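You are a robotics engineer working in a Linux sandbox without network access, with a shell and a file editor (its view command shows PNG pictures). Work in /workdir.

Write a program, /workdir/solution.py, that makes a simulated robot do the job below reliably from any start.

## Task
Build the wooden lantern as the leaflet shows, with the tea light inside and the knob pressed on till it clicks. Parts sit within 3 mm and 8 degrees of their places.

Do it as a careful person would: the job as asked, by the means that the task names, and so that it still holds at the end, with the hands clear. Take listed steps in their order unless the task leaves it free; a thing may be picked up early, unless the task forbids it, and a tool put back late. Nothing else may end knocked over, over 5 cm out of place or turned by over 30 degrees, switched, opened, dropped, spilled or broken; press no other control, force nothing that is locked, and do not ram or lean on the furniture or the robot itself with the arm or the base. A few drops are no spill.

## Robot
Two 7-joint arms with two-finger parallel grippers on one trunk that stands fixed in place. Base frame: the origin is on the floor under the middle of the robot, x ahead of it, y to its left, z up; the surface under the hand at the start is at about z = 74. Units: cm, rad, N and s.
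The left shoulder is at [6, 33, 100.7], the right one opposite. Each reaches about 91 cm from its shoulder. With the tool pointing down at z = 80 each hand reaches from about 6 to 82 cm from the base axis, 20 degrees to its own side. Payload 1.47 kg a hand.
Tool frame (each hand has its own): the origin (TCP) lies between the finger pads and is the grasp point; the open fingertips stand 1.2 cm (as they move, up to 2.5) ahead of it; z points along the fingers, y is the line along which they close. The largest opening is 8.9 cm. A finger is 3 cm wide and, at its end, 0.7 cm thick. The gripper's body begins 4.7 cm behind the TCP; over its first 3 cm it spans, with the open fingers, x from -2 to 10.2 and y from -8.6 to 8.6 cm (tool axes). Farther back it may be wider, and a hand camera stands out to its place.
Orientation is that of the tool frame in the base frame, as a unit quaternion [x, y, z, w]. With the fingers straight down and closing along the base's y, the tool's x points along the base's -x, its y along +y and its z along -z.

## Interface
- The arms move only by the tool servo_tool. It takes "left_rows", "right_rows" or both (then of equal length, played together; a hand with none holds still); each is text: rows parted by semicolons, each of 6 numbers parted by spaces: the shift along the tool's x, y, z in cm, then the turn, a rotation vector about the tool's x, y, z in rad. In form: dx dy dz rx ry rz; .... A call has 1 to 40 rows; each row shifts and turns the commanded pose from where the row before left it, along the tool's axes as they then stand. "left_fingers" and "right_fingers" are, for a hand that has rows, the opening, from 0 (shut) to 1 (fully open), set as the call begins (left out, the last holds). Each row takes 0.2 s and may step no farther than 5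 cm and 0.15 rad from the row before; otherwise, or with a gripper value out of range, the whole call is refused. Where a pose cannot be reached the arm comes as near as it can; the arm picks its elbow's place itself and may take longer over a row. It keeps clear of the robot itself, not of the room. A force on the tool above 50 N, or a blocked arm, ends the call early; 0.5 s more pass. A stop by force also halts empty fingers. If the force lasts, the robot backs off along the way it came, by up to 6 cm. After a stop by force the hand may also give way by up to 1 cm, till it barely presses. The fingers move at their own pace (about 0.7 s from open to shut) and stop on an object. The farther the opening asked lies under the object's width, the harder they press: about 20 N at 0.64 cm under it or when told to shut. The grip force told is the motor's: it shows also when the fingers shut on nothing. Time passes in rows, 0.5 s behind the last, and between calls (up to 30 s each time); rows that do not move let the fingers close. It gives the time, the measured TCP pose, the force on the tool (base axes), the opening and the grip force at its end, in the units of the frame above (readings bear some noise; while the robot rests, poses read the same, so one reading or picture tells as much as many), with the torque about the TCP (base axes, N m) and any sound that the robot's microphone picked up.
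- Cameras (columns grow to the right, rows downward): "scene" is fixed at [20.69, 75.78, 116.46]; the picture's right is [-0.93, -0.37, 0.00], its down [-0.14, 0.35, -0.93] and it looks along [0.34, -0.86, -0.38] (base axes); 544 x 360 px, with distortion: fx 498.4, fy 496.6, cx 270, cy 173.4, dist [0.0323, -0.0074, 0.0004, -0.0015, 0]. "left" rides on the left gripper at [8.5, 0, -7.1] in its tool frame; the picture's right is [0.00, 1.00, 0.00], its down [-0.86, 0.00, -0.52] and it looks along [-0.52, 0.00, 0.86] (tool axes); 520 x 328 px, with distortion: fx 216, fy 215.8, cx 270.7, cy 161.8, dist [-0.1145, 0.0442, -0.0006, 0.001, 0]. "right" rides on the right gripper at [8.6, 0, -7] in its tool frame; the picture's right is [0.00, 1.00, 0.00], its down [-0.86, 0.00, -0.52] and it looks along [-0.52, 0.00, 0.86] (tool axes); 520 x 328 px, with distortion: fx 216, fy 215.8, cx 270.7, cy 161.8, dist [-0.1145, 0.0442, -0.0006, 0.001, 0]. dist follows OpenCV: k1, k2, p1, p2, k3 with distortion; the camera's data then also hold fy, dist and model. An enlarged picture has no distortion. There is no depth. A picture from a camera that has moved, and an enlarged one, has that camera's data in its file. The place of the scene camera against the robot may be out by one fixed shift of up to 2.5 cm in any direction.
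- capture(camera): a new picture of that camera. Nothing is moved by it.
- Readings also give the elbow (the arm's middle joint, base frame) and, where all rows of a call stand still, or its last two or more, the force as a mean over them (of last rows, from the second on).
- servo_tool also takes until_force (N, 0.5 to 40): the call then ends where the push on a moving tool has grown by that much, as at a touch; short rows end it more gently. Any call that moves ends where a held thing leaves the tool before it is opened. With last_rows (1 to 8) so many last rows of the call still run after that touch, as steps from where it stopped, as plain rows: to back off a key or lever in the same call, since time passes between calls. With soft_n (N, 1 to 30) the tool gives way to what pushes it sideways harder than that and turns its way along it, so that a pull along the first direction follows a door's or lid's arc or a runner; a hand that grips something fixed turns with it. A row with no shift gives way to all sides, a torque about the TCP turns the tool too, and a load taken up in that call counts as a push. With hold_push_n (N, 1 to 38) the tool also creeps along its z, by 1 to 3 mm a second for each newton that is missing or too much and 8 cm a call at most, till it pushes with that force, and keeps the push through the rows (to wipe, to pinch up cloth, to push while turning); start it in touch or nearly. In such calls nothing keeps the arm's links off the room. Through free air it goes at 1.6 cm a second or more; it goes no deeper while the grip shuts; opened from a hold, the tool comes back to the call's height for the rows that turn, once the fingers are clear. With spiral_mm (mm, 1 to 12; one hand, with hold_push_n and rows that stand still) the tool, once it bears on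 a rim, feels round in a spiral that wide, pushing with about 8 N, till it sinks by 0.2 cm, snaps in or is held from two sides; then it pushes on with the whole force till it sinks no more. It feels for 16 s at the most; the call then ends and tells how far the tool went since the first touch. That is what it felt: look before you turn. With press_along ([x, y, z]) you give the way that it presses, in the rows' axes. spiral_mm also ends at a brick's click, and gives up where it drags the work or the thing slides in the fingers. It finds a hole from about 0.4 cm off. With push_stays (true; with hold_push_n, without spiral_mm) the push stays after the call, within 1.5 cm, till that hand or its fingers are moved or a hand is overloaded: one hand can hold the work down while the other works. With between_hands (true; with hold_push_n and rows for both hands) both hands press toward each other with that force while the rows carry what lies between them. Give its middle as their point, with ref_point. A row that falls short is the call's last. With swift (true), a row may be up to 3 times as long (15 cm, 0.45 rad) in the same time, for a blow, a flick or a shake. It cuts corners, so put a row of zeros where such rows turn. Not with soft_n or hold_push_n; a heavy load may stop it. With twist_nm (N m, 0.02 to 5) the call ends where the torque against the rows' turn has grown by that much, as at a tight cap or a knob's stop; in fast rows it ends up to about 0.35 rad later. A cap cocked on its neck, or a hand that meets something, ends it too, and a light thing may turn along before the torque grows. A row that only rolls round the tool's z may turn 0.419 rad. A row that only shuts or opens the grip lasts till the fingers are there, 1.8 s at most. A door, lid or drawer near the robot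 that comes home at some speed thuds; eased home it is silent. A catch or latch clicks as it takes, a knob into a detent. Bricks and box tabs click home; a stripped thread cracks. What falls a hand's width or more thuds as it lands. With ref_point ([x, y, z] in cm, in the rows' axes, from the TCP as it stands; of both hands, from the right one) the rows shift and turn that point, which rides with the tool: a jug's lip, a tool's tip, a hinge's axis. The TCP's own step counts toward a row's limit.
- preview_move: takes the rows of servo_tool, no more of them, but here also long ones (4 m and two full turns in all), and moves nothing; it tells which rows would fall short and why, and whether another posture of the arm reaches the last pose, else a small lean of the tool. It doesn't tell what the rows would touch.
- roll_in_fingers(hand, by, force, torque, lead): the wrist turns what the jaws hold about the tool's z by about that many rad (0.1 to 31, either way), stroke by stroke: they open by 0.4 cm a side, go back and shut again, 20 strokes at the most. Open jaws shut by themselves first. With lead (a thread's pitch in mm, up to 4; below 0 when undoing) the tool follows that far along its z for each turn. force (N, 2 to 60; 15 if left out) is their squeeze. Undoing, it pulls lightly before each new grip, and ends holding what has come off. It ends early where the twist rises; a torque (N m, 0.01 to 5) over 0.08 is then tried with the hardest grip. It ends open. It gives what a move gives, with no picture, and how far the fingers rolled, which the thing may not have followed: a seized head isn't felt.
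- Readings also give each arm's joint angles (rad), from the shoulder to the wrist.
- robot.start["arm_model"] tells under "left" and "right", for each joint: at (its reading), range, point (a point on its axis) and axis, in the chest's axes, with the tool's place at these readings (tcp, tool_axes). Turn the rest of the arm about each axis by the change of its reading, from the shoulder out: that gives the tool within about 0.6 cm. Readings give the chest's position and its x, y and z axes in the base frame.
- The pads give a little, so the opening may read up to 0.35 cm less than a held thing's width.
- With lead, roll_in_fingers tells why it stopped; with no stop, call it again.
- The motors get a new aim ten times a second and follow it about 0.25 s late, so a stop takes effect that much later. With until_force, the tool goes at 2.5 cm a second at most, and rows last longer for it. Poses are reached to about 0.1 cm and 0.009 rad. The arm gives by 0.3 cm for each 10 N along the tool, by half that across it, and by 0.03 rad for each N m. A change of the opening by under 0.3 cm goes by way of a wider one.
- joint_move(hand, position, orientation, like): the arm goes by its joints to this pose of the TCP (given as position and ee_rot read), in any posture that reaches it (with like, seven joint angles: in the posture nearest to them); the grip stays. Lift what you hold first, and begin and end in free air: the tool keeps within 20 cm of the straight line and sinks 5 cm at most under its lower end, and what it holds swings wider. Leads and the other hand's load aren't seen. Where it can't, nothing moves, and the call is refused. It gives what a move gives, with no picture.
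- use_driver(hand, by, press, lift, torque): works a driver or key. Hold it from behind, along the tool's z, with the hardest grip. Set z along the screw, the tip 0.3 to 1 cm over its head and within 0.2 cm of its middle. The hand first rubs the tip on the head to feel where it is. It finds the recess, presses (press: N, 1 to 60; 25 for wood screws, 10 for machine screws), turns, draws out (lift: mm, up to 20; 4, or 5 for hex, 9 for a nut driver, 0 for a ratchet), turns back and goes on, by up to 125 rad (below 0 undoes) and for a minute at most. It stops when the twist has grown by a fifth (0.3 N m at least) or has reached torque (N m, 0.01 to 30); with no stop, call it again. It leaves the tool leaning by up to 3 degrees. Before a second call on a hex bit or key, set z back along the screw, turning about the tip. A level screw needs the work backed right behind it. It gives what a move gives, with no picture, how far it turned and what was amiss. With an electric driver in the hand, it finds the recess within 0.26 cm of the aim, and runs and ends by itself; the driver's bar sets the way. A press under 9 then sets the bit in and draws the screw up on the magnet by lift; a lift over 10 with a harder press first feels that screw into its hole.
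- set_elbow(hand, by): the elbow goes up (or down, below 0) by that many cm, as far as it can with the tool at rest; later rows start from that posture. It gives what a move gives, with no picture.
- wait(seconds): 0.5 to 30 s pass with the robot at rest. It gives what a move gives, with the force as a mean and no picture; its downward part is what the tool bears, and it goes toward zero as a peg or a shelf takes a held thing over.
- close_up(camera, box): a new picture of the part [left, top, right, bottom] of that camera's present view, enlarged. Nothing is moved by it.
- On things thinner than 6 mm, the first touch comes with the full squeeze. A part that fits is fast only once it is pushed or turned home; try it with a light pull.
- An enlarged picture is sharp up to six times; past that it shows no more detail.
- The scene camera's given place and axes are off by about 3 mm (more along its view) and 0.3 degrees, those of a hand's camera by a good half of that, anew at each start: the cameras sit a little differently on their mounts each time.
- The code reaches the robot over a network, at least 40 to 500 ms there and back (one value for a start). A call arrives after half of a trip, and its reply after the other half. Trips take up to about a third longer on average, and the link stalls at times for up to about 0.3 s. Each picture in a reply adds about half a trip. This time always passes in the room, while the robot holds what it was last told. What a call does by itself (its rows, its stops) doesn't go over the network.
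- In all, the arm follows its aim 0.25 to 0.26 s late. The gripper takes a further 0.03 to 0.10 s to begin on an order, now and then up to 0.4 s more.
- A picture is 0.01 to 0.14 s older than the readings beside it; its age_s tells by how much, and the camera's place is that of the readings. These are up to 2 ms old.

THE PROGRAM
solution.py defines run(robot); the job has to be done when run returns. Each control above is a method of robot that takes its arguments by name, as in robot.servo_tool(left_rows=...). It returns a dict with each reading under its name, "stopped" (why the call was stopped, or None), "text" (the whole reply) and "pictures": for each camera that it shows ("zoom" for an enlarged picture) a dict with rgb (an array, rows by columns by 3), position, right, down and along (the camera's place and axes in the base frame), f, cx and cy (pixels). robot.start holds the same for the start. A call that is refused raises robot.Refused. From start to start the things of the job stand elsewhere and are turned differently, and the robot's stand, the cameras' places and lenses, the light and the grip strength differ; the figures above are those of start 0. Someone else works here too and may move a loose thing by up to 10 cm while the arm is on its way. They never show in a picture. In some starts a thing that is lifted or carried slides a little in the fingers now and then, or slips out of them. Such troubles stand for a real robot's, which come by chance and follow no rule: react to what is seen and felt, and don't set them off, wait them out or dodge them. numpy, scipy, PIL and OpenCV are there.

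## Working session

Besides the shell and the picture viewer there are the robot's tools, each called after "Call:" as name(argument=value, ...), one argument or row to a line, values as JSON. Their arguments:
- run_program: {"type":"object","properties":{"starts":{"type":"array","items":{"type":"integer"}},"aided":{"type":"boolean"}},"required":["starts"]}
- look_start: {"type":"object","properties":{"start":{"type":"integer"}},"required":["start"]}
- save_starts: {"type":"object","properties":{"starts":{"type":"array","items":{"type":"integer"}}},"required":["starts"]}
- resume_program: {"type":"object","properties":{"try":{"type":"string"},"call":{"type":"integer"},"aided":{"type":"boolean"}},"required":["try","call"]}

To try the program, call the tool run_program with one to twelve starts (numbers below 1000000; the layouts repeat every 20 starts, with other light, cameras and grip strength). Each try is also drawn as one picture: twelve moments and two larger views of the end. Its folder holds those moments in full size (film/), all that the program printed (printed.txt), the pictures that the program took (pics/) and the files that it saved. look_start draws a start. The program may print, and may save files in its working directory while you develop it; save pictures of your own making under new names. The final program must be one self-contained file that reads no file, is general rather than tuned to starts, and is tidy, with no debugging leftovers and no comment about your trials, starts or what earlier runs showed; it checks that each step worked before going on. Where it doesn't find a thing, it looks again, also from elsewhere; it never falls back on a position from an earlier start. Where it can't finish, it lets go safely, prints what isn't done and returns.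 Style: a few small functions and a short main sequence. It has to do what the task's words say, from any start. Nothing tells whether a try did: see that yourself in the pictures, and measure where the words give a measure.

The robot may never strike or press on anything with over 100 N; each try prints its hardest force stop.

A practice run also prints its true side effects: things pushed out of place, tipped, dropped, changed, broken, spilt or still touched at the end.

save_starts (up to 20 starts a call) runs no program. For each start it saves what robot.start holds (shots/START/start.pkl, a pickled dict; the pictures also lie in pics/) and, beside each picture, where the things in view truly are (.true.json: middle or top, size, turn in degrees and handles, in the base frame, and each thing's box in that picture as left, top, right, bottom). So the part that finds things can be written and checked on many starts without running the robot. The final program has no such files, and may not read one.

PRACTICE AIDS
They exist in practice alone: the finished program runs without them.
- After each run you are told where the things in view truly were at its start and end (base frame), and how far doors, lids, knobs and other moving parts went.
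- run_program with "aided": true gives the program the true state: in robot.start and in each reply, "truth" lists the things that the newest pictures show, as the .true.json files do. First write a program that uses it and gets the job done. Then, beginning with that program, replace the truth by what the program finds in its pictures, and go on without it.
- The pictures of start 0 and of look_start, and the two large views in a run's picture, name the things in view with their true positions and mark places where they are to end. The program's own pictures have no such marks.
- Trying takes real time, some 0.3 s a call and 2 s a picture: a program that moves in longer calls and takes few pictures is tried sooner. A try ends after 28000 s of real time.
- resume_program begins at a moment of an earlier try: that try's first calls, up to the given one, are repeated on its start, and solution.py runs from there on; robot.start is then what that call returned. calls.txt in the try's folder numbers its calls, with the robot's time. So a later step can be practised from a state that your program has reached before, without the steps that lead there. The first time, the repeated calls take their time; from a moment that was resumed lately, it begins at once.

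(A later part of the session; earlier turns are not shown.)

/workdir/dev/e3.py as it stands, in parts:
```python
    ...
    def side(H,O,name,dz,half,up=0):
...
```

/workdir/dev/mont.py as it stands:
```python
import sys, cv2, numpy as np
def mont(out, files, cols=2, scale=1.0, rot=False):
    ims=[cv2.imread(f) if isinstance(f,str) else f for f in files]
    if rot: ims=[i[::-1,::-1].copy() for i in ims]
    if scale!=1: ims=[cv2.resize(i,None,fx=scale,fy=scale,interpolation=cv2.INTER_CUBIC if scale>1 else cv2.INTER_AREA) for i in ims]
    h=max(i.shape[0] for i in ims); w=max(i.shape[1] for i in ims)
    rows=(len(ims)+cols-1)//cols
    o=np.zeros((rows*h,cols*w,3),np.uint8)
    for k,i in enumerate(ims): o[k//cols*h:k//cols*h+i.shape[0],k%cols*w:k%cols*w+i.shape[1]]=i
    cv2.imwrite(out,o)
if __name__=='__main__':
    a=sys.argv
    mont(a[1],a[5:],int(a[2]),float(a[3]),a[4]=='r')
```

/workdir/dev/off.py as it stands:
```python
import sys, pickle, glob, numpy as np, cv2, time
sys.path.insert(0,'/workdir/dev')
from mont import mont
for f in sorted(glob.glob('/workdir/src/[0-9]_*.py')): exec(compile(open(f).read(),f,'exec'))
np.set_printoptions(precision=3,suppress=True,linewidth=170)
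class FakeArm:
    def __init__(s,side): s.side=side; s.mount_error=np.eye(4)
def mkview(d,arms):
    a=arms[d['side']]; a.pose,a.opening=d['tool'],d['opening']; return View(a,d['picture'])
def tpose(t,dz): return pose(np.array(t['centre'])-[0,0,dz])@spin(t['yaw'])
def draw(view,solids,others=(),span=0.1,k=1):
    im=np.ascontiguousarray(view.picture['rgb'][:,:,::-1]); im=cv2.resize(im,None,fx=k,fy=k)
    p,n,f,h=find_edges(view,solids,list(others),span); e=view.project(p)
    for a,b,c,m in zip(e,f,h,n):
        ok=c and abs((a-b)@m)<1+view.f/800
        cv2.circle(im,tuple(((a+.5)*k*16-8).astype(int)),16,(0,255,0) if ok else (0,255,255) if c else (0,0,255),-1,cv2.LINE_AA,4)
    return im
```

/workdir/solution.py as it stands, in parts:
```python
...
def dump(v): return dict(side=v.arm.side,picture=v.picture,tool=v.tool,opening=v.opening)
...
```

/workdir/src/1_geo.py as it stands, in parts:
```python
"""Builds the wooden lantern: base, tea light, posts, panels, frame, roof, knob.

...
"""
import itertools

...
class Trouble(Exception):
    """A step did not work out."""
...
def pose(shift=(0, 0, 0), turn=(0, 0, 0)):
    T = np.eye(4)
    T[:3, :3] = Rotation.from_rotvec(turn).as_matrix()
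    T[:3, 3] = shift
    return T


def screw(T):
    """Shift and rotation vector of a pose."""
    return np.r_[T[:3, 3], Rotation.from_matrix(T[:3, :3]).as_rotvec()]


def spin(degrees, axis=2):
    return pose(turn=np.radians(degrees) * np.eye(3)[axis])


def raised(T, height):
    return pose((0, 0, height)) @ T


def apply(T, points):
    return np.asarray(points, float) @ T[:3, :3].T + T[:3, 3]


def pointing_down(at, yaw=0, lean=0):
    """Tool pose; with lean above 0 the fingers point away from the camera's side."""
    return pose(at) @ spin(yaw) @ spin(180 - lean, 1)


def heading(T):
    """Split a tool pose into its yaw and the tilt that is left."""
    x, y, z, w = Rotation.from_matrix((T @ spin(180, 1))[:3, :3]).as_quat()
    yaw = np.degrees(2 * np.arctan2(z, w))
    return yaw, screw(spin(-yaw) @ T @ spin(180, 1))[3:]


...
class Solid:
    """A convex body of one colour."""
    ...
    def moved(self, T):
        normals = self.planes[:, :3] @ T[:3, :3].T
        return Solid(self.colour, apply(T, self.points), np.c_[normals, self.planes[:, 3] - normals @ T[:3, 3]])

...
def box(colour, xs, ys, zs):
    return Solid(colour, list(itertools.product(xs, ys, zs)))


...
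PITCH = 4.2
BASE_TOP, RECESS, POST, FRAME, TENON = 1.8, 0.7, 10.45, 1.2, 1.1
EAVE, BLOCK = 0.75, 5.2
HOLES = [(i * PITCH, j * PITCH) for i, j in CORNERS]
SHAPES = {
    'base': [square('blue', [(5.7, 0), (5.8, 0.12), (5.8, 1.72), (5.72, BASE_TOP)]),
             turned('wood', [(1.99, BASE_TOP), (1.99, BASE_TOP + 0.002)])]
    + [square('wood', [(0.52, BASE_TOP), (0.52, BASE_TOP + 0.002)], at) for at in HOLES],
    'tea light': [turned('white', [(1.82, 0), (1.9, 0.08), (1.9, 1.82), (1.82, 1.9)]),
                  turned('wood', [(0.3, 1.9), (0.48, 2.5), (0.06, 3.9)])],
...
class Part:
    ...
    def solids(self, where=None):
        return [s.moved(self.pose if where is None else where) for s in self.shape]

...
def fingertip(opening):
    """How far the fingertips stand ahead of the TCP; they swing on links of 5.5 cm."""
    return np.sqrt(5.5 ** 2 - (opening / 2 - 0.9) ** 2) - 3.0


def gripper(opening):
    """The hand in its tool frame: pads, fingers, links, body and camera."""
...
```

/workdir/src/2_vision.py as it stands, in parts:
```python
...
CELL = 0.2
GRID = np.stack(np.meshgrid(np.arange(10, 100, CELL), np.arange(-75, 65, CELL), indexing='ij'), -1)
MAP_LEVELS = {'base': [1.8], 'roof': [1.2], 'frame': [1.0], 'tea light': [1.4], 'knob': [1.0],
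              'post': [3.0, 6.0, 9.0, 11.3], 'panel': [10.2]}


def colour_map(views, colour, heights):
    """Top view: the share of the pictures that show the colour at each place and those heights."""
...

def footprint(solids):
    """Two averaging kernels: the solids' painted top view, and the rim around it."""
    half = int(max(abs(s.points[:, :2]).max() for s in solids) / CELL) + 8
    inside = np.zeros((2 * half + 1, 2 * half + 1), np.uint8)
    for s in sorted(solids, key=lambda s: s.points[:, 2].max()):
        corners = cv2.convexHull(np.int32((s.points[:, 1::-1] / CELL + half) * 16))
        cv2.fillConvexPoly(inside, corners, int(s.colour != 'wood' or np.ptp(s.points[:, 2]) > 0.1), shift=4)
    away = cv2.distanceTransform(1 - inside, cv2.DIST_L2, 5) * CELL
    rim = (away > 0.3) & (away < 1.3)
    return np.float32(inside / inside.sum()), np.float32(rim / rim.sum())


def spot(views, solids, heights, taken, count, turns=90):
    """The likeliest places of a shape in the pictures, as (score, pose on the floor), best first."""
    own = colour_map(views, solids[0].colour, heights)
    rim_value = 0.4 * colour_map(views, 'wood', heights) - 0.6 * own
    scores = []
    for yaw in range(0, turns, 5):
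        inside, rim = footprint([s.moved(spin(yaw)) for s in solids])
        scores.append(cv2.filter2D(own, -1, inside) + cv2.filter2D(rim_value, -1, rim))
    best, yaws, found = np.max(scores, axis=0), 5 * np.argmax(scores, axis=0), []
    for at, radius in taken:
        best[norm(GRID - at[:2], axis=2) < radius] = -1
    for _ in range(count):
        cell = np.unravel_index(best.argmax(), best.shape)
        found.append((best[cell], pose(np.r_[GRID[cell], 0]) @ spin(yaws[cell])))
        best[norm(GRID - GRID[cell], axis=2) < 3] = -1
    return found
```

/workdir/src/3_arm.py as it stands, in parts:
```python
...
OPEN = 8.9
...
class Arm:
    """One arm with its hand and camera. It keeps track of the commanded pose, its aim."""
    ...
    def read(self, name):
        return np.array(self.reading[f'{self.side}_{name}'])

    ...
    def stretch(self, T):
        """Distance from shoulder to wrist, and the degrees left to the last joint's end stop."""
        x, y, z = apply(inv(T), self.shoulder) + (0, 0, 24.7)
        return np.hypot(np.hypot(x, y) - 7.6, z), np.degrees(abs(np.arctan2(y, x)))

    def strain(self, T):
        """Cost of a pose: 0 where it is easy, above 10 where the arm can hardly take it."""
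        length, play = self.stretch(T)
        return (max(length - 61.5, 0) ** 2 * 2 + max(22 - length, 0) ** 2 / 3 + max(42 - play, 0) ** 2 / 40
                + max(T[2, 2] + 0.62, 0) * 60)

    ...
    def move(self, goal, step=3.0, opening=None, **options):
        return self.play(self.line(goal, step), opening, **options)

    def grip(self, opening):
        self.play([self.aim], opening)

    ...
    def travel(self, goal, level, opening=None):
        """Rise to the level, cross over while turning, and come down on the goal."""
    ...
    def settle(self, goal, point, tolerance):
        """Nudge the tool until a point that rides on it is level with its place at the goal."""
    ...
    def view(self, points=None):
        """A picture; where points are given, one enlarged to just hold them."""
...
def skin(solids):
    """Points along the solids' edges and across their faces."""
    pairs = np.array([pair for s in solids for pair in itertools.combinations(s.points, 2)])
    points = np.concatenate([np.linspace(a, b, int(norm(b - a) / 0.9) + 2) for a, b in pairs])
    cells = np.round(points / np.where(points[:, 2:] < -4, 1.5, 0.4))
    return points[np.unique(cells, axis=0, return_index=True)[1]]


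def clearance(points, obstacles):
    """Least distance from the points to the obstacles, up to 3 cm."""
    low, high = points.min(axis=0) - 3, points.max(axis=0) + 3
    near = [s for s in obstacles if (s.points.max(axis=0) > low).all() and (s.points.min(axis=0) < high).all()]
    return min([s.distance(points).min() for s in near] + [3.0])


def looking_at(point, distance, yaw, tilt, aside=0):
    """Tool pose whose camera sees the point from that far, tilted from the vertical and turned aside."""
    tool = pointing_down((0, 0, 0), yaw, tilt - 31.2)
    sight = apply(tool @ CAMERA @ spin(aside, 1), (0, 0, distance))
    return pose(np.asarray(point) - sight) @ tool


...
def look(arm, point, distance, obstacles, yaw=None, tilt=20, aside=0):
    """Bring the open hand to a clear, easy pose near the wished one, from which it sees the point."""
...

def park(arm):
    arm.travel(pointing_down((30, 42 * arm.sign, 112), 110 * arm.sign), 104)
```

```bash
cd /workdir && python3 - <<'E'
s=open('src/2_vision.py').read()
a=s.index("def spot(")
s=s[:a]+'''def spot(views, solids, heights, yaws, taken=()):
    """The likeliest places of a shape in the pictures, as poses on the floor, best first."""
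    own = colour_map(views, solids[0].colour, heights)
    rim_value = 0.4 * colour_map(views, 'wood', heights) - 0.6 * own
    scores = []
    for yaw in yaws:
        inside, rim = footprint([s.moved(spin(yaw)) for s in solids])
        scores.append(cv2.filter2D(own, -1, inside) + cv2.filter2D(rim_value, -1, rim))
    best, turn, found = np.max(scores, axis=0), np.argmax(scores, axis=0), []
    for solid in taken:
        best[cv2.fillConvexPoly(np.zeros(best.shape), cells(solid.points[:, :2] - GRID[0, 0]), 1, shift=4) > 0] = -1
    while len(found) < 3 and best.max() > 0.3:
        cell = np.unravel_index(best.argmax(), best.shape)
        found.append(pose(np.r_[GRID[cell], 0]) @ spin(yaws[turn[cell]]))
        best[norm(GRID - GRID[cell], axis=2) < 3] = -1
    return found
'''
s=s.replace('''def footprint(solids):''','''def cells(points):
    """Outline of the points in sixteenths of a map's cells."""
    return cv2.convexHull(np.int32(points[:, ::-1] / CELL * 16))


def footprint(solids):''')
s=s.replace('''        corners = cv2.convexHull(np.int32((s.points[:, 1::-1] / CELL + half) * 16))
        cv2.fillConvexPoly(inside, corners, int(s.colour != 'wood' or np.ptp(s.points[:, 2]) > 0.1), shift=4)
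''','''        painted = s.colour != 'wood' or np.ptp(s.points[:, 2]) > 0.1
        cv2.fillConvexPoly(inside, cells(s.points[:, :2] + half * CELL), int(painted), shift=4)
''')
s=s.replace('''MAP_LEVELS = {'base': [1.8], 'roof': [1.2], 'frame': [1.0], 'tea light': [1.4], 'knob': [1.0],
              'post': [3.0, 6.0, 9.0, 11.3], 'panel': [10.2]}
''','')
open('src/2_vision.py','w').write(s)
s=open('src/3_arm.py').read()
s=s.replace('''def park(arm):
    arm.travel(pointing_down((30, 42 * arm.sign, 112), 110 * arm.sign), 104)
''','''def park(arm):
    rest = pointing_down((30, 42 * arm.sign, 112), 110 * arm.sign)
    if norm(arm.aim[:3, 3] - rest[:3, 3]) > 2:
        arm.travel(rest, 104)
''')
open('src/3_arm.py','w').write(s)
E
cat > src/4_bench.py <<'E'


# ---------------------------------------------------------------- finding things

TABLE, BOARD, RACK = 74.0, 0.9, 1.2
SURVEY = {'right': [(60, -38), (45, -12)], 'left': [(65, 2), (48, 27)]}
MAP_LEVELS = {'base': [1.8], 'roof': [1.2], 'frame': [1.0], 'tea light': [1.4], 'knob': [1.0],
              'post': [3.0, 6.0, 9.0, 11.3], 'panel': [10.2]}
RACKED = {'post': [pose((x, 0, RACK)) for x in (-7.5, -2.5, 2.5, 7.5)],
          'panel': [pose((x, 0, 0)) @ spin(90) for x in (-6, -2, 2, 6)]}
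RACKS = {'post': box('wood', (-9.5, 9.5), (-1.8, 1.8), (0, RACK)),
         'panel': box('wood', (-7.6, 7.6), (-4.9, 4.9), (0, RACK))}
ROUGH = (0.8, 0.8, 0.5, 0.15, 0.15, 0.15)
FLAT = (0.3, 0.3, 0.03, 0.002, 0.002, 0.04)


class Bench:
    """The two arms, and what is known of the things before them."""

    def __init__(self, robot):
        self.arms = [Arm(robot, 'right'), Arm(robot, 'left')]
        self.fixtures = [box('', (15, 120), (-80, 80), (TABLE - 9, TABLE))]
        self.parts, self.lantern, self.views = [], None, []

    def around(self, *but):
        return self.fixtures + [s for part in self.parts if part not in but for s in part.solids()]

    def use(self, arm):
        """Get the other arm out of this one's way."""
        park(self.arms[1 - self.arms.index(arm)])
        return arm

    def nearest_arm(self, part):
        return self.use(min(self.arms, key=lambda arm: norm(arm.shoulder - part.pose[:3, 3])))

    def survey(self):
        self.views = []
        for arm in self.arms:
            for x, y in SURVEY[self.use(arm).side]:
                arm.travel(looking_at((x, y, TABLE), 43, 180, 8), 104, OPEN)
                self.views.append(arm.view())

    def candidates(self, kind, but=None):
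        """Where the survey shows something like that kind of part."""
        taken = [s for part in self.parts if part is not but for s in part.solids()]
        yaws = range(0, 90 if kind in ('base', 'frame', 'roof') else 5, 5)
        found = spot(self.views, SHAPES[kind], TABLE + BOARD + np.array(MAP_LEVELS[kind]), yaws, taken)
        return [raised(T, TABLE + BOARD) for T in found]


def find_rack(bench, kind):
    """Enter a rack and its four parts. Gives the rack's pose."""
    shape = [s.moved(T) for T in RACKED[kind] for s in SHAPES[kind]]
    found = spot(bench.views, shape, TABLE + BOARD + np.array(MAP_LEVELS[kind]), range(-45, 50, 5))
    if not found:
        raise Trouble(f'the {kind}s are not to be seen')
    where = fit(bench.views, shape + [RACKS[kind]], raised(found[0], TABLE + BOARD), FLAT)[0]
    bench.parts += [Part(kind, where @ T) for T in RACKED[kind]]
    bench.fixtures.append(RACKS[kind].moved(where))
    return where


def map_bench(bench):
    """Take the survey, and enter all parts, the board and the leaflet roughly."""
    bench.parts, bench.fixtures = [], bench.fixtures[:1]
    bench.survey()
    find_rack(bench, 'post')
    bench.fixtures.append(box('', (-19, 11), (-53.5, 18.5), (-BOARD, 0)).moved(find_rack(bench, 'panel')))
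    leaflet = Solid('', [(x, y, z) for y in (-22.5, 22.5) for x, z in ((-1.5, 0), (12, 27), (19, 0))])
    edges = spot(bench.views, [box('white', (-1, 1), (-21, 21), (0, 1))], [TABLE + 1], range(-25, 30, 5))
    bench.fixtures += [leaflet.moved(raised(T, TABLE)) for T in edges[:1]]
    for kind in ('base', 'roof', 'frame', 'tea light', 'knob'):
        places = bench.candidates(kind)
        if not places:
            raise Trouble(f'the {kind} is not to be seen')
        bench.parts.append(Part(kind, places[0]))
    bench.lantern = next(part for part in bench.parts if part.kind == 'base')


def calibrate_on_base(bench, arm):
    base, views = bench.lantern, []
    for yaw, tilt, aside in ((90, 40, 0), (130, 5, 28), (180, 40, 0), (230, 5, -28), (270, 35, 0), (180, 0, 0)):
        look(arm, apply(base.pose, (0, 0, BASE_TOP)), 25, bench.around(), yaw * arm.sign, tilt, aside)
        views.append(arm.view(base.points()))
    where, score = calibrate(arm, views, base, bench.around(base))
    if score < 0.55:
        arm.mount_error = np.eye(4)
        raise Trouble('the base was not where the survey showed it')
    base.pose = where


def prepare(bench):
    """Learn where things lie, and how the cameras sit on the hands."""
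    map_bench(bench)
    for arm in reversed(bench.arms):
        calibrate_on_base(bench, bench.use(arm))


def framing(part, where=None, margin=1.0):
    """Points that a picture of the part should hold."""
    points = part.points(where)
    return list(itertools.product(*zip(points.min(axis=0) - margin, points.max(axis=0) + margin)))


def examine(bench, arm, part):
    """Fit the part's pose to two close pictures. Tells whether the part is there."""
    views, points = [], part.points()
    middle = (points.mean(axis=0) + np.r_[points.mean(axis=0)[:2], points[:, 2].max()]) / 2
    for yaw, tilt in ((90 * arm.sign, 35), (180, 15)):
        look(arm, middle, 22, bench.around(), yaw, tilt)
        views.append(arm.view(framing(part)))
    where, score = fit(views, part.shape, part.pose, ROUGH, bench.around(part), (1.2, 0.6, 0.3, 0.12))
    if score > 0.55:
        part.pose = where
    return score > 0.55


def locate(bench, arm, part):
    """Measure where the part is; if it is gone from its place, search the bench for it."""
    if examine(bench, bench.use(arm), part):
        return
    bench.survey()
    for part.pose in bench.candidates(part.kind, part):
        if examine(bench, bench.nearest_arm(part), part):
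            return
    raise Trouble(f'the {part.kind} is not to be found')
E
cat > src/5_build.py <<'E'


# ---------------------------------------------------------------- choosing grasps

Handling = collections.namedtuple('Handling', 'contact room width turn entry press')
HANDLING = {
    'tea light': Handling((0, 0, 1.5), 0.55, 3.8, 20, RECESS, 5),
    'post': Handling((0, 0, POST - 1.3), 1.6, 1.8, 90, TENON, 15),
    'panel': Handling((0, 0, 9.3), 1.45, 0.4, 180, POST, 6),
    'frame': Handling((0, 4.3, 0.7), 0.52, 3.0, 90, TENON, 15),
    'roof': Handling((0, 0, 4.6), 0.8, 3.0, 90, EAVE, 8),
    'knob': Handling((0, 0, 1.4), 0.95, 2.48, 20, 1.0, 25),
}
SPARE = 2.0
Plan = collections.namedtuple('Plan', 'cost arm grasp source seat')


def grasps(kind):
    """Tool poses in the part's frame, each with its cost."""
    how = HANDLING[kind]
    for yaw, lean in itertools.product((0, 180) if kind == 'frame' else (0,), range(-35, 36, 7)):
        depth = (how.room - 1.55 * abs(np.sin(np.radians(lean)))) / np.cos(np.radians(lean))
        cost = abs(lean) / 10 + 20 * max(0.3 - depth, 0)
        yield cost, pointing_down(how.contact, yaw, lean) @ pose((0, 0, depth - fingertip(how.width)))


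def effort(arm, tool, level, hand, obstacles):
    """Cost of coming down from the level to that tool pose: strain, and nearness to other things."""
    cost = arm.strain(tool) + arm.strain(raised(tool, max(level - tool[2, 3], 0)))
    if cost > 60:
        return cost + 100
    tips = hand[:, 2] > -1
    gaps = [clearance(apply(raised(tool, height), points), obstacles)
            for height, points in ((0, hand[tips]), (1, hand[tips]), (0, hand[~tips]), (5, hand))]
    return cost + np.maximum((0.05, 0.8, 2, 2) - np.array(gaps), 0) ** 2 @ (3000, 30, 10, 10)


def carry_level(bench, part, grasp):
    """Height of the TCP at which the held part passes over everything."""
    top = max(other.points()[:, 2].max() for other in bench.parts if other is not part)
    return top + 1.5 + grasp[2, 3] - part.points(np.eye(4))[:, 2].min()


def plan(bench, part, seat, arms):
    """The easiest way to take the part and to bring it to its seat in the lantern."""
    how, obstacles, plans = HANDLING[part.kind], bench.around(part), []
    hand, turns = skin(gripper(how.width + SPARE)), [spin(yaw) for yaw in range(0, 360, how.turn)]
    for arm, (cost, grasp) in itertools.product(arms, sorted(grasps(part.kind), key=lambda g: g[0])):
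        if plans and cost > min(p.cost for p in plans):
            continue
        level, ends = carry_level(bench, part, grasp), []
        for where in (part.pose, bench.lantern.pose @ seat):
            costs = [effort(arm, where @ T @ grasp, level, hand, obstacles)
                     + (180 - arm.stretch(where @ T @ grasp)[1]) / 90 for T in turns]
            cost += min(costs)
            ends.append(turns[np.argmin(costs)])
        plans.append(Plan(cost, arm, grasp, part.pose @ ends[0], seat @ ends[1]))
    return min(plans, key=lambda p: p.cost)


# ---------------------------------------------------------------- taking and seating

IN_HAND = (0.1, 0.05, 0.1, 0.004, 0.02, 0.004)


def take(bench, part, way):
    """Grip the part and lift it. Gives its pose in the tool's frame."""
    arm, how = way.arm, HANDLING[part.kind]
    level, part.pose = carry_level(bench, part, way.grasp), way.source
    above = part.points()[:, 2].max() + 4 - (part.pose @ way.grasp)[2, 3]
    arm.travel(raised(part.pose @ way.grasp, above), level, how.width + SPARE)
    where, score = fit([arm.view(framing(part))], part.shape, part.pose, FLAT, bench.around(part))
    if score < 0.5:
        raise Trouble(f'the {part.kind} has been moved')
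    part.pose, goal = where, where @ way.grasp
    if arm.move(goal, 0.5, until_force=5):
        raise Trouble(f'the fingers met something on their way to the {part.kind}')
    arm.settle(goal, (0, 0, 0), 0.06)
    held = inv(arm.pose) @ part.pose
    arm.grip(0)
    if abs(arm.opening - how.width) > 0.35:
        raise Trouble(f'the fingers did not close on the {part.kind}')
    arm.move(raised(arm.aim, 2), 0.3)
    return held


def seat_part(bench, part, way, held):
    arm, how, lantern = way.arm, HANDLING[part.kind], bench.lantern
    held = inv(way.grasp) @ pose((0, 0, 0))
    arm.travel(raised(lantern.pose @ way.seat @ inv(held), how.entry + 1.5), carry_level(bench, part, way.grasp))
    part.pose = arm.pose @ held
    views = [arm.view(np.r_[framing(part), framing(lantern)])]
    lantern.pose, score = fit(views, lantern.shape, lantern.pose, FLAT, bench.around(lantern))
    shape = part.solids(held)
    where, score = fit(views, shape, arm.pose, IN_HAND, bench.around(part))
    held = inv(arm.pose) @ where @ held
    goal = lantern.pose @ way.seat @ inv(held)
    arm.settle(raised(goal, how.entry + 0.3), held[:3, 3], 0.04)
    for z, step, force in ((how.entry - 0.5, 0.1, 4), (0.2, 0.4, 5), (-0.3 - how.press * 0.03, 0.1, how.press)):
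        if raised(goal, z)[2, 3] < arm.aim[2, 3]:
            stopped = arm.move(raised(goal, z), step, until_force=force)
            print('lower', part.kind, z, stopped, (arm.pose - goal)[:3, 3].round(2), arm.read('wrist_force'), arm.heard)
    arm.grip(how.width + 1.2)
    arm.move(raised(arm.aim, 6), 1.0)
    part.pose = lantern.pose @ way.seat
    where, score = fit([arm.view(framing(part))], part.shape, part.pose, ROUGH, bench.around(part))
    bench.parts.remove(part)
    lantern.shape += part.solids(way.seat)


def install(bench, kind, seat):
    part = min((p for p in bench.parts if p.kind == kind), key=lambda p: p.pose[0, 3])
    locate(bench, plan(bench, part, seat, bench.arms).arm, part)
    way = plan(bench, part, seat, bench.arms)
    bench.use(way.arm)
    seat_part(bench, part, way, take(bench, part, way))


def steps(lantern):
    """The leaflet's steps as (kind, seat on the base), with the far seats first."""
    def far_first(seats):
        return sorted(seats, key=lambda T: -norm((lantern.pose @ T)[:2, 3] - (0, 33)))

    deck = BASE_TOP + POST
    return ([('tea light', pose((0, 0, BASE_TOP - RECESS)))]
            + [('post', T) for T in far_first(pose((x, y, BASE_TOP)) for x, y in HOLES)]
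            + [('panel', T) for T in far_first(spin(yaw) @ pose((0, PITCH, BASE_TOP)) for yaw in range(0, 360, 90))]
            + [('frame', pose((0, 0, deck))), ('roof', pose((0, 0, deck + FRAME - EAVE))),
               ('knob', pose((0, 0, deck + FRAME - EAVE + BLOCK)))])


def run(robot):
    bench = Bench(robot)
    prepare(bench)
    for kind, seat in steps(bench.lantern):
        install(bench, kind, seat)
    for arm in bench.arms:
        park(arm)
E
sed -i 's/^import itertools$/import collections\nimport itertools/' src/1_geo.py
cat > dev/hook.py <<'E'


# ======== dev hooks
import builtins, pickle, time, traceback, sys
np.set_printoptions(precision=2, suppress=True, linewidth=200)
_log = open('log.txt', 'w'); _G = dict(t=0, truth={}, n=0, t0=time.time())
def log(*a): builtins.print(f"[{_G['t']:.0f}]", *a, file=_log, flush=True)
def print(*a): log('PRINT', *a); builtins.print(*a) if not str(a[0]).startswith('lower') else None
class _Robot:
    def __init__(s, r): s.r = r; s.start = r.start; s.Refused = r.Refused
    def __getattr__(s, name):
        def call(**k):
            r = getattr(s.r, name)(**k); _G['n'] += 1; _G['t'] = r.get('time_s', _G['t'])
            if r.get('truth'): _G['truth'] = r['truth']
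            if r.get('stopped'): log('  stop', _G['n'], name, r['stopped'][:150])
            snd = [l for l in r.get('text', '').split('\n') if 'sound' in l.lower() or 'hear' in l.lower()]
            if snd: log('  SOUND', snd, [key for key in r if 'sound' in key])
            return r
        return call
def _kind(shape):
    c = shape[0].colour; n = len(shape)
    return {'pink': 'panel', 'red': 'knob'}.get(c) or ('roof' if c == 'blue' and n == 4 else 'base' if c == 'blue' else 'tea' if n == 2 else 'frame' if n == 6 else 'post')
_fits = open('fits.pkl', 'wb')
def _dump(v):
    p = dict(v.picture); p['rgb'] = cv2.imencode('.jpg', p['rgb'], [1, 95, cv2.IMWRITE_JPEG_SAMPLING_FACTOR, cv2.IMWRITE_JPEG_SAMPLING_FACTOR_444])[1]
    return dict(side=v.arm.side, picture=p, tool=v.tool, opening=v.opening, mount=v.arm.mount_error)
def _raw(ss): return [(s.colour, s.points.astype(np.float32), s.planes.astype(np.float32)) for s in ss]
_fit = fit
def fit(views, shape, guess, slack, others=(), *a, **k):
    where, score = _fit(views, shape, guess, slack, others, *a, **k)
    kind = _kind(shape); d = screw(inv(guess) @ where); _G['f'] = _G.get('f', -1) + 1
    ss = shape[:6] if kind == 'base' else shape
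    P = np.concatenate([s.moved(where).points for s in ss]); c = (P.min(0) + P.max(0)) / 2
    T = [t for t in _G['truth'] if kind in t['name'] and 'centre' in t]; e = ''
    if T:
        t = min(T, key=lambda t: norm(c - t['centre'])); e = f"err {c - t['centre']} tyaw {t['yaw']} ttilt {t['tilt']}"
    log(f" fit#{_G['f']} call {_G['n']} {sys._getframe(1).f_code.co_name} {kind} {views[-1].arm.side[0]} s={score:.2f} d={d[:3]} {np.degrees(d[3:]).round(1)} at {c} {e}")
    pickle.dump(dict(views=[_dump(v) for v in views], shape=_raw(shape), guess=guess, slack=slack, others=_raw(others), where=where, truth=T, a=a), _fits); _fits.flush()
    return where, score
_plan = plan
def plan(bench, part, *a, **k):
    t = time.process_time(); w = _plan(bench, part, *a, **k); P = w.source @ w.grasp; Q = bench.lantern.pose @ w.seat @ w.grasp
    log(f"plan {part.kind} {w.arm.side} cost {w.cost:.1f} pick yaw {heading(P)[0]:.0f} lean {-np.degrees(heading(P)[1][1]):.0f} {np.round(w.arm.stretch(P))} put yaw {heading(Q)[0]:.0f} {np.round(w.arm.stretch(Q))} q {w.arm.read('joint angles')} cpu {time.process_time() - t:.1f}")
    return w
_calibrate = calibrate
def calibrate(arm, *a):
    r = _calibrate(arm, *a); log('calibrate', arm.side, r[0][:3, 3], round(r[1], 2), screw(arm.mount_error) * [1, 1, 1, 57, 57, 57]); return r
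_run = run
def run(robot):
    try: _run(_Robot(robot))
    except Exception: log(traceback.format_exc()); builtins.print(traceback.format_exc()[-300:])
    log('end real', round(time.time() - _G['t0']), 'cpu', round(time.process_time()))
E
cat > mk.sh <<'E'
#!/bin/sh
cd /workdir; cat src/[1-9]_*.py "$@" > solution.py; python3 -m py_compile solution.py
E
chmod +x mk.sh; ./mk.sh dev/hook.py
cat > dev/t6.py <<'E'
from off import *
D=pickle.load(open(sys.argv[1]+'/data.pkl','rb'))
class R: start=D['start']
b=Bench(R); arms={a.side:FakeArm(a.side) for a in b.arms}
sv=D['survey'] if len(D['survey'])==4 else [D['survey'][i] for i in(1,3,5,7)]
b.views=[mkview(x,arms) for x in sv]; b.survey=lambda:None
t=time.time(); map_bench(b); print('map',time.time()-t)
for p in b.parts: print(p.kind,p.pose[:3,3],round(np.degrees(screw(p.pose)[5])),end='; ')
for kind,seat in steps(b.lantern):
    part = min((p for p in b.parts if p.kind == kind), key=lambda p: p.pose[0, 3])
    t=time.time(); w=plan(b,part,seat,b.arms); P = w.source @ w.grasp; Q = b.lantern.pose @ w.seat @ w.grasp
    print(f"plan {part.kind} {w.arm.side} cost {w.cost:.1f} pick yaw {heading(P)[0]:.0f} lean {-np.degrees(heading(P)[1][1]):.0f} {np.round(w.arm.stretch(P))} put yaw {heading(Q)[0]:.0f} {np.round(w.arm.stretch(Q))} cpu {time.time() - t:.1f}")
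    b.parts.remove(part); b.lantern.shape+=part.solids(w.seat)
E
cd dev; python3 t6.py ../runs/008_start10;  python3 t6.py ../runs/008_start8
```

```text
map 5.298174619674683
post [57.595 33.092 76.086] 0; post [62.595 33.075 76.082] 0; post [67.595 33.058 76.077] 0; post [72.595 33.041 76.072] 0; panel [59.057 21.295 74.896] 89; panel [63.057 21.213 74.894] 89; panel [67.056 21.132 74.893] 89; panel [71.055 21.05  74.892] 89; base [64.8  3.4 74.9] 0; roof [ 53.2 -30.   74.9] 35; frame [ 68.4 -12.4  74.9] 5; tea light [49.8 -9.  74.9] 0; knob [75.6  0.6 74.9] 0; plan tea light left cost 0.1 pick yaw 140 lean 0 [ 53. 176.] put yaw 160 [ 58. 173.] cpu 0.2
plan post left cost 2.5 pick yaw 180 lean -21 [ 36. 180.] put yaw 180 [ 57. 148.] cpu 0.1
plan post left cost 1.7 pick yaw 180 lean -14 [ 44. 180.] put yaw 180 [ 55. 156.] cpu 0.1
plan post left cost 0.6 pick yaw 180 lean 0 [ 55. 180.] put yaw 180 [ 58. 148.] cpu 0.1
plan post left cost 1.0 pick yaw 180 lean -7 [ 57. 180.] put yaw 180 [ 51. 154.] cpu 0.1
plan panel left cost 26.2 pick yaw 89 lean -21 [46. 94.] put yaw 90 [ 59. 110.] cpu 0.1
plan panel left cost 12.2 pick yaw 89 lean -7 [51. 98.] put yaw 180 [ 58. 149.] cpu 0.2
plan panel left cost 7.6 pick yaw 89 lean -0 [ 55. 100.] put yaw 180 [ 58. 157.] cpu 0.1
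plan panel left cost 9.7 pick yaw 89 lean -0 [59. 99.] put yaw 90 [ 56. 118.] cpu 0.2
plan frame right cost 0.5 pick yaw 185 lean 0 [ 57. 170.] put yaw 180 [ 61. 151.] cpu 0.0
plan roof right cost 1.9 pick yaw 215 lean -7 [ 37. 147.] put yaw 180 [ 61. 148.] cpu 0.1
plan knob right cost 132.7 pick yaw 240 lean -28 [ 60. 136.] put yaw 220 [ 52. 170.] cpu 0.6
map 5.233152389526367
post [47.479 13.235 76.08 ] 0; post [52.479 13.261 76.078] 0; post [57.479 13.286 76.076] 0; post [62.479 13.312 76.074] 0; panel [48.967  1.096 74.88 ] 92; panel [52.965  1.219 74.878] 92; panel [56.963  1.343 74.876] 92; panel [60.961  1.466 74.874] 92; base [ 55.  -16.2  74.9] 0; roof [ 53.  -51.   74.9] 65; frame [ 38.2 -18.8  74.9] 5; tea light [ 65.8 -16.4  74.9] 0; knob [ 77.4 -50.6  74.9] 0; plan tea light right cost 0.1 pick yaw 200 lean 0 [ 55. 176.] put yaw 200 [ 44. 179.] cpu 0.1
plan post right cost 0.7 pick yaw 180 lean 0 [ 55. 132.] put yaw 180 [ 48. 167.] cpu 0.0
plan post right cost 1.5 pick yaw 180 lean -7 [ 57. 134.] put yaw 180 [ 48. 158.] cpu 0.1
plan post right cost 2.2 pick yaw 180 lean -14 [ 58. 135.] put yaw 180 [ 34. 162.] cpu 0.2
plan post left cost 0.7 pick yaw 180 lean 0 [ 53. 160.] put yaw 90 [ 57. 135.] cpu 0.2
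plan panel right cost 7.8 pick yaw -88 lean -0 [ 48. 127.] put yaw 270 [ 49. 108.] cpu 0.2
plan panel right cost 7.2 pick yaw -88 lean -0 [ 51. 124.] put yaw 180 [ 44. 166.] cpu 0.2
plan panel right cost 7.4 pick yaw -88 lean -0 [ 55. 122.] put yaw 180 [ 47. 157.] cpu 0.2
plan panel right cost 3.8 pick yaw -88 lean -0 [ 58. 120.] put yaw 270 [ 42. 111.] cpu 0.2
plan frame left cost 0.7 pick yaw 95 lean 0 [ 52. 157.] put yaw 90 [ 60. 138.] cpu 0.2
plan roof right cost 0.3 pick yaw 155 lean 0 [ 43. 176.] put yaw 180 [ 48. 161.] cpu 0.0
plan knob right cost 3.0 pick yaw 200 lean -21 [ 59. 140.] put yaw 200 [ 38. 179.] cpu 0.3
```

```bash
cd /workdir && python3 - <<'E'
s=open('src/4_bench.py').read()
s=s.replace('''    find_rack(bench, 'post')
    bench.fixtures.append(box('', (-19, 11), (-53.5, 18.5), (-BOARD, 0)).moved(find_rack(bench, 'panel')))
''','''    find_rack(bench, 'panel')
    bench.fixtures.append(box('', (-19, 11), (-65.5, 6.5), (-BOARD, 0)).moved(find_rack(bench, 'post')))
''')
open('src/4_bench.py','w').write(s)
E
./mk.sh dev/hook.py
```

```text
(no output)
```

Call:
run_program(
  starts=[0,8,11,12],
  aided=true,
)

```text
start 0: the program ran to its end; ended at 91 s after 36 calls; force stops 0; side effects: none; picture: runs/009_start0/film.png
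truly, at the start (base frame, cm): battery tea light middle [35.0, 17.1, 76.8], turned 10.0 degrees; lantern post middle [42.5, 33.0, 81.3], turned -90.0 degrees; lantern post middle [47.5, 33.0, 81.3], turned -90.0 degrees; lantern post middle [52.5, 33.0, 81.3], turned -90.0 degrees; lantern post middle [57.5, 33.0, 81.3], turned -90.0 degrees; lantern panel middle [44.0, 21.0, 80.1], turned -90.0 degrees; lantern panel middle [48.0, 21.0, 80.1], turned -90.0 degrees; lantern panel middle [52.0, 21.0, 80.1], turned -90.0 degrees; lantern panel middle [56.0, 21.0, 80.1], turned -90.0 degrees; lantern frame middle [53.5, -12.5, 75.5], turned -86.0 degrees; lantern roof middle [35.5, -22.9, 78.0], turned 57.0 degrees; lantern knob middle [62.7, 1.5, 75.3], turned -126.0 degrees; lantern base middle [50.0, 3.5, 75.8], turned -90.0 degrees; lantern project board middle [46.0, 3.5, 75.1], turned -90.0 degrees; lantern leaflet middle [79.7, 4.5, 87.3], turned -89.0 degrees
truly, at the end (base frame, cm): battery tea light middle [35.0, 17.1, 76.8], turned 10.0 degrees; lantern post middle [42.5, 33.0, 81.3], turned -90.0 degrees; lantern post middle [47.5, 33.0, 81.3], turned -90.0 degrees; lantern post middle [52.5, 33.0, 81.3], turned -90.0 degrees; lantern post middle [57.5, 33.0, 81.3], turned -90.0 degrees; lantern panel middle [44.0, 21.0, 80.1], turned -90.0 degrees; lantern panel middle [48.0, 21.0, 80.1], turned -90.0 degrees; lantern panel middle [52.0, 21.0, 80.1], turned -90.0 degrees; lantern panel middle [56.0, 21.0, 80.1], turned -90.0 degrees; lantern frame middle [53.5, -12.5, 75.5], turned -86.0 degrees; lantern roof middle [35.5, -22.9, 78.0], turned 57.0 degrees; lantern knob middle [62.7, 1.5, 75.3], turned -126.0 degrees
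, line 470, in travel
    raise Trouble(f'the {self.side} arm was stopped on its way: ' + self.reading['stopped'])
<run_path>.Trouble: the right arm was stopped on its way: stopped in row 15 (right hand): the arm was blocked (forearm on something outside); the commanded pose is now the measured one

start 8: the program ran to its end; ended at 150 s after 73 calls; force stops 0; side effects: none; picture: runs/009_start8/film.png
truly, at the start (base frame, cm): battery tea light middle [65.8, -16.7, 76.8], turned 56.0 degrees; lantern post middle [47.5, 13.0, 81.3], turned -90.0 degrees; lantern post middle [52.5, 13.0, 81.3], turned -90.0 degrees; lantern post middle [57.5, 13.0, 81.3], turned -90.0 degrees; lantern post middle [62.5, 13.0, 81.3], turned -90.0 degrees; lantern panel middle [49.0, 1.0, 80.1], turned -90.0 degrees; lantern panel middle [53.0, 1.0, 80.1], turned -90.0 degrees; lantern panel middle [57.0, 1.0, 80.1], turned -90.0 degrees; lantern panel middle [61.0, 1.0, 80.1], turned -90.0 degrees; lantern frame middle [38.0, -19.1, 75.5], turned -85.0 degrees; lantern roof middle [52.9, -51.4, 78.0], turned 158.0 degrees; lantern knob middle [77.6, -51.0, 75.3], turned 36.0 degrees; lantern base middle [55.0, -16.5, 75.8], turned -90.0 degrees; lantern project board middle [51.0, -16.5, 75.1], turned -90.0 degrees
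truly, at the end (base frame, cm): battery tea light middle [55.1, -16.5, 78.0], turned 58.0 degrees; lantern post middle [47.5, 13.0, 81.3], turned -90.0 degrees; lantern post middle [52.5, 13.0, 81.3], turned -90.0 degrees; lantern post middle [57.5, 13.0, 81.3], turned -90.0 degrees; lantern post middle [62.5, 13.0, 81.3], turned -90.0 degrees; lantern panel middle [49.0, 1.0, 80.1], turned -90.0 degrees; lantern panel middle [53.0, 1.0, 80.1], turned -90.0 degrees; lantern panel middle [57.0, 1.0, 80.1], turned -90.0 degrees; lantern panel middle [61.0, 1.0, 80.1], turned -90.0 degrees; lantern frame middle [38.0, -19.1, 75.5], turned -85.0 degrees; lantern roof middle [52.9, -51.4, 78.0], turned 158.0 degrees; lantern knob middle [77.6, -51.0, 75.3], turned 36.0 degrees; lantern project board middle [51.0, -16.5, 75.1], turned -90.0 degrees; lantern base middle [55.0, -16.5, 75.8], turned -90.0 degrees; blue sock middle [74.9, 29.6, 74.4], its own corners (two of the hem, then the upper outer ends) [[60.8, 33.3, 74.5], [74.1, 23.0, 74.5], [90.1, 30.2, 74.6], [87.4, 35.3, 74.7]], the middle of its top edge [72.1, 30.0, 74.1], 100% lying open; blue sock middle [74.9, 39.0, 74.4], its own corners (two of the hem, then the upper outer ends) [[60.8, 42.8, 74.5], [74.1, 32.5, 74.5], [90.1, 39.7, 74.6], [87.4, 44.8, 74.7]], the middle of its top edge [72.1, 39.5, 74.1], 100% lying open
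", line 782, in install
    seat_part(bench, part, way, take(bench, part, way))
                                ~~~~^^^^^^^^^^^^^^^^^^
  File "solution.py", line 748, in take
    raise Trouble(f'the fingers did not close on the {part.kind}')
<run_path>.Trouble: the fingers did not close on the post

start 11: the program ran to its end; ended at 170 s after 73 calls; force stops 0; side effects: none; picture: runs/009_start11/film.png
truly, at the start (base frame, cm): battery tea light middle [55.2, -33.3, 76.8], turned -108.0 degrees; lantern post middle [52.5, 13.0, 81.3], turned -90.0 degrees; lantern post middle [57.5, 13.0, 81.3], turned -90.0 degrees; lantern post middle [62.5, 13.0, 81.3], turned -90.0 degrees; lantern post middle [67.5, 13.0, 81.3], turned -90.0 degrees; lantern panel middle [54.0, 1.0, 80.1], turned -90.0 degrees; lantern panel middle [58.0, 1.0, 80.1], turned -90.0 degrees; lantern panel middle [62.0, 1.0, 80.1], turned -90.0 degrees; lantern panel middle [66.0, 1.0, 80.1], turned -90.0 degrees; lantern frame middle [44.9, -4.4, 75.5], turned 100.0 degrees; lantern roof middle [66.1, -29.2, 78.0], turned -91.0 degrees; lantern knob middle [47.4, -46.9, 76.2], turned -101.0 degrees; lantern base middle [60.0, -16.5, 75.8], turned -90.0 degrees; lantern project board middle [56.0, -16.5, 75.1], turned -90.0 degrees; lantern leaflet middle [89.5, -21.6, 87.3], turned -107.0 degrees
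truly, at the end (base frame, cm): battery tea light middle [60.0, -16.5, 78.0], turned -72.0 degrees; lantern post middle [52.5, 13.0, 81.3], turned -90.0 degrees; lantern post middle [57.5, 13.0, 81.3], turned -90.0 degrees; lantern post middle [62.5, 13.0, 81.3], turned -90.0 degrees; lantern post middle [67.5, 13.0, 81.3], turned -90.0 degrees; lantern panel middle [54.0, 1.0, 80.1], turned -90.0 degrees; lantern panel middle [58.0, 1.0, 80.1], turned -90.0 degrees; lantern panel middle [62.0, 1.0, 80.1], turned -90.0 degrees; lantern panel middle [66.0, 1.0, 80.1], turned -90.0 degrees; lantern frame middle [44.9, -4.4, 75.5], turned 100.0 degrees; lantern roof middle [66.1, -29.2, 78.0], turned -91.0 degrees; lantern knob middle [47.4, -46.9, 76.2], turned -101.0 degrees; lantern project board middle [56.0, -16.5, 75.1], turned -90.0 degrees; lantern base middle [60.0, -16.5, 75.8], turned -90.0 degrees; blue sock middle [79.9, 29.6, 74.4], its own corners (two of the hem, then the upper outer ends) [[65.8, 33.3, 74.5], [79.1, 23.0, 74.5], [95.1, 30.3, 74.6], [92.4, 35.3, 74.7]], the middle of its top edge [77.1, 30.0, 74.1], 100% lying open; blue sock middle [79.9, 39.1, 74.4], its own corners (two of the hem, then the upper outer ends) [[65.8, 42.8, 74.5], [79.1, 32.5, 74.5], [95.1, 39.8, 74.6], [92.4, 44.8, 74.7]], the middle of its top edge [77.1, 39.5, 74.1], 100% lying open
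", line 782, in install
    seat_part(bench, part, way, take(bench, part, way))
                                ~~~~^^^^^^^^^^^^^^^^^^
  File "solution.py", line 748, in take
    raise Trouble(f'the fingers did not close on the {part.kind}')
<run_path>.Trouble: the fingers did not close on the post

start 12: the program ran to its end; ended at 595 s after 322 calls; force stops 0; side effects: none; picture: runs/009_start12/film.png
truly, at the start (base frame, cm): battery tea light middle [51.2, -10.9, 76.8], turned 100.0 degrees; lantern post middle [52.5, 28.0, 81.3], turned -90.0 degrees; lantern post middle [57.5, 28.0, 81.3], turned -90.0 degrees; lantern post middle [62.5, 28.0, 81.3], turned -90.0 degrees; lantern post middle [67.5, 28.0, 81.3], turned -90.0 degrees; lantern panel middle [54.0, 16.0, 80.1], turned -90.0 degrees; lantern panel middle [58.0, 16.0, 80.1], turned -90.0 degrees; lantern panel middle [62.0, 16.0, 80.1], turned -90.0 degrees; lantern panel middle [66.0, 16.0, 80.1], turned -90.0 degrees; lantern frame middle [66.8, -15.8, 75.5], turned -91.0 degrees; lantern roof middle [63.0, -44.7, 77.1], turned 112.0 degrees; lantern knob middle [58.1, -13.2, 76.2], turned 163.0 degrees; lantern project board middle [56.0, -1.5, 75.1], turned -90.0 degrees; lantern base middle [60.0, -1.5, 75.8], turned -90.0 degrees
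truly, at the end (base frame, cm): battery tea light middle [60.2, -1.5, 78.0], turned 105.0 degrees; lantern post middle [64.4, -5.7, 81.9], turned -91.0 degrees; lantern post middle [64.4, 2.7, 81.9], turned -90.0 degrees; lantern post middle [56.0, -5.7, 81.9], turned -90.0 degrees; lantern post middle [56.0, 2.7, 81.9], turned -90.0 degrees; lantern panel middle [64.4, -1.5, 81.9], turned -90.0 degrees; lantern panel middle [60.2, -5.6, 81.9], turned 0.0 degrees; lantern panel middle [60.2, 2.7, 81.9], turned 0.0 degrees; lantern panel middle [56.0, -1.5, 81.9], turned -90.0 degrees; lantern frame middle [60.2, -1.5, 87.8], turned -90.0 degrees; lantern roof middle [60.3, -1.5, 90.7], turned 90.0 degrees; lantern knob middle [60.3, -1.5, 94.1], turned -138.0 degrees
```

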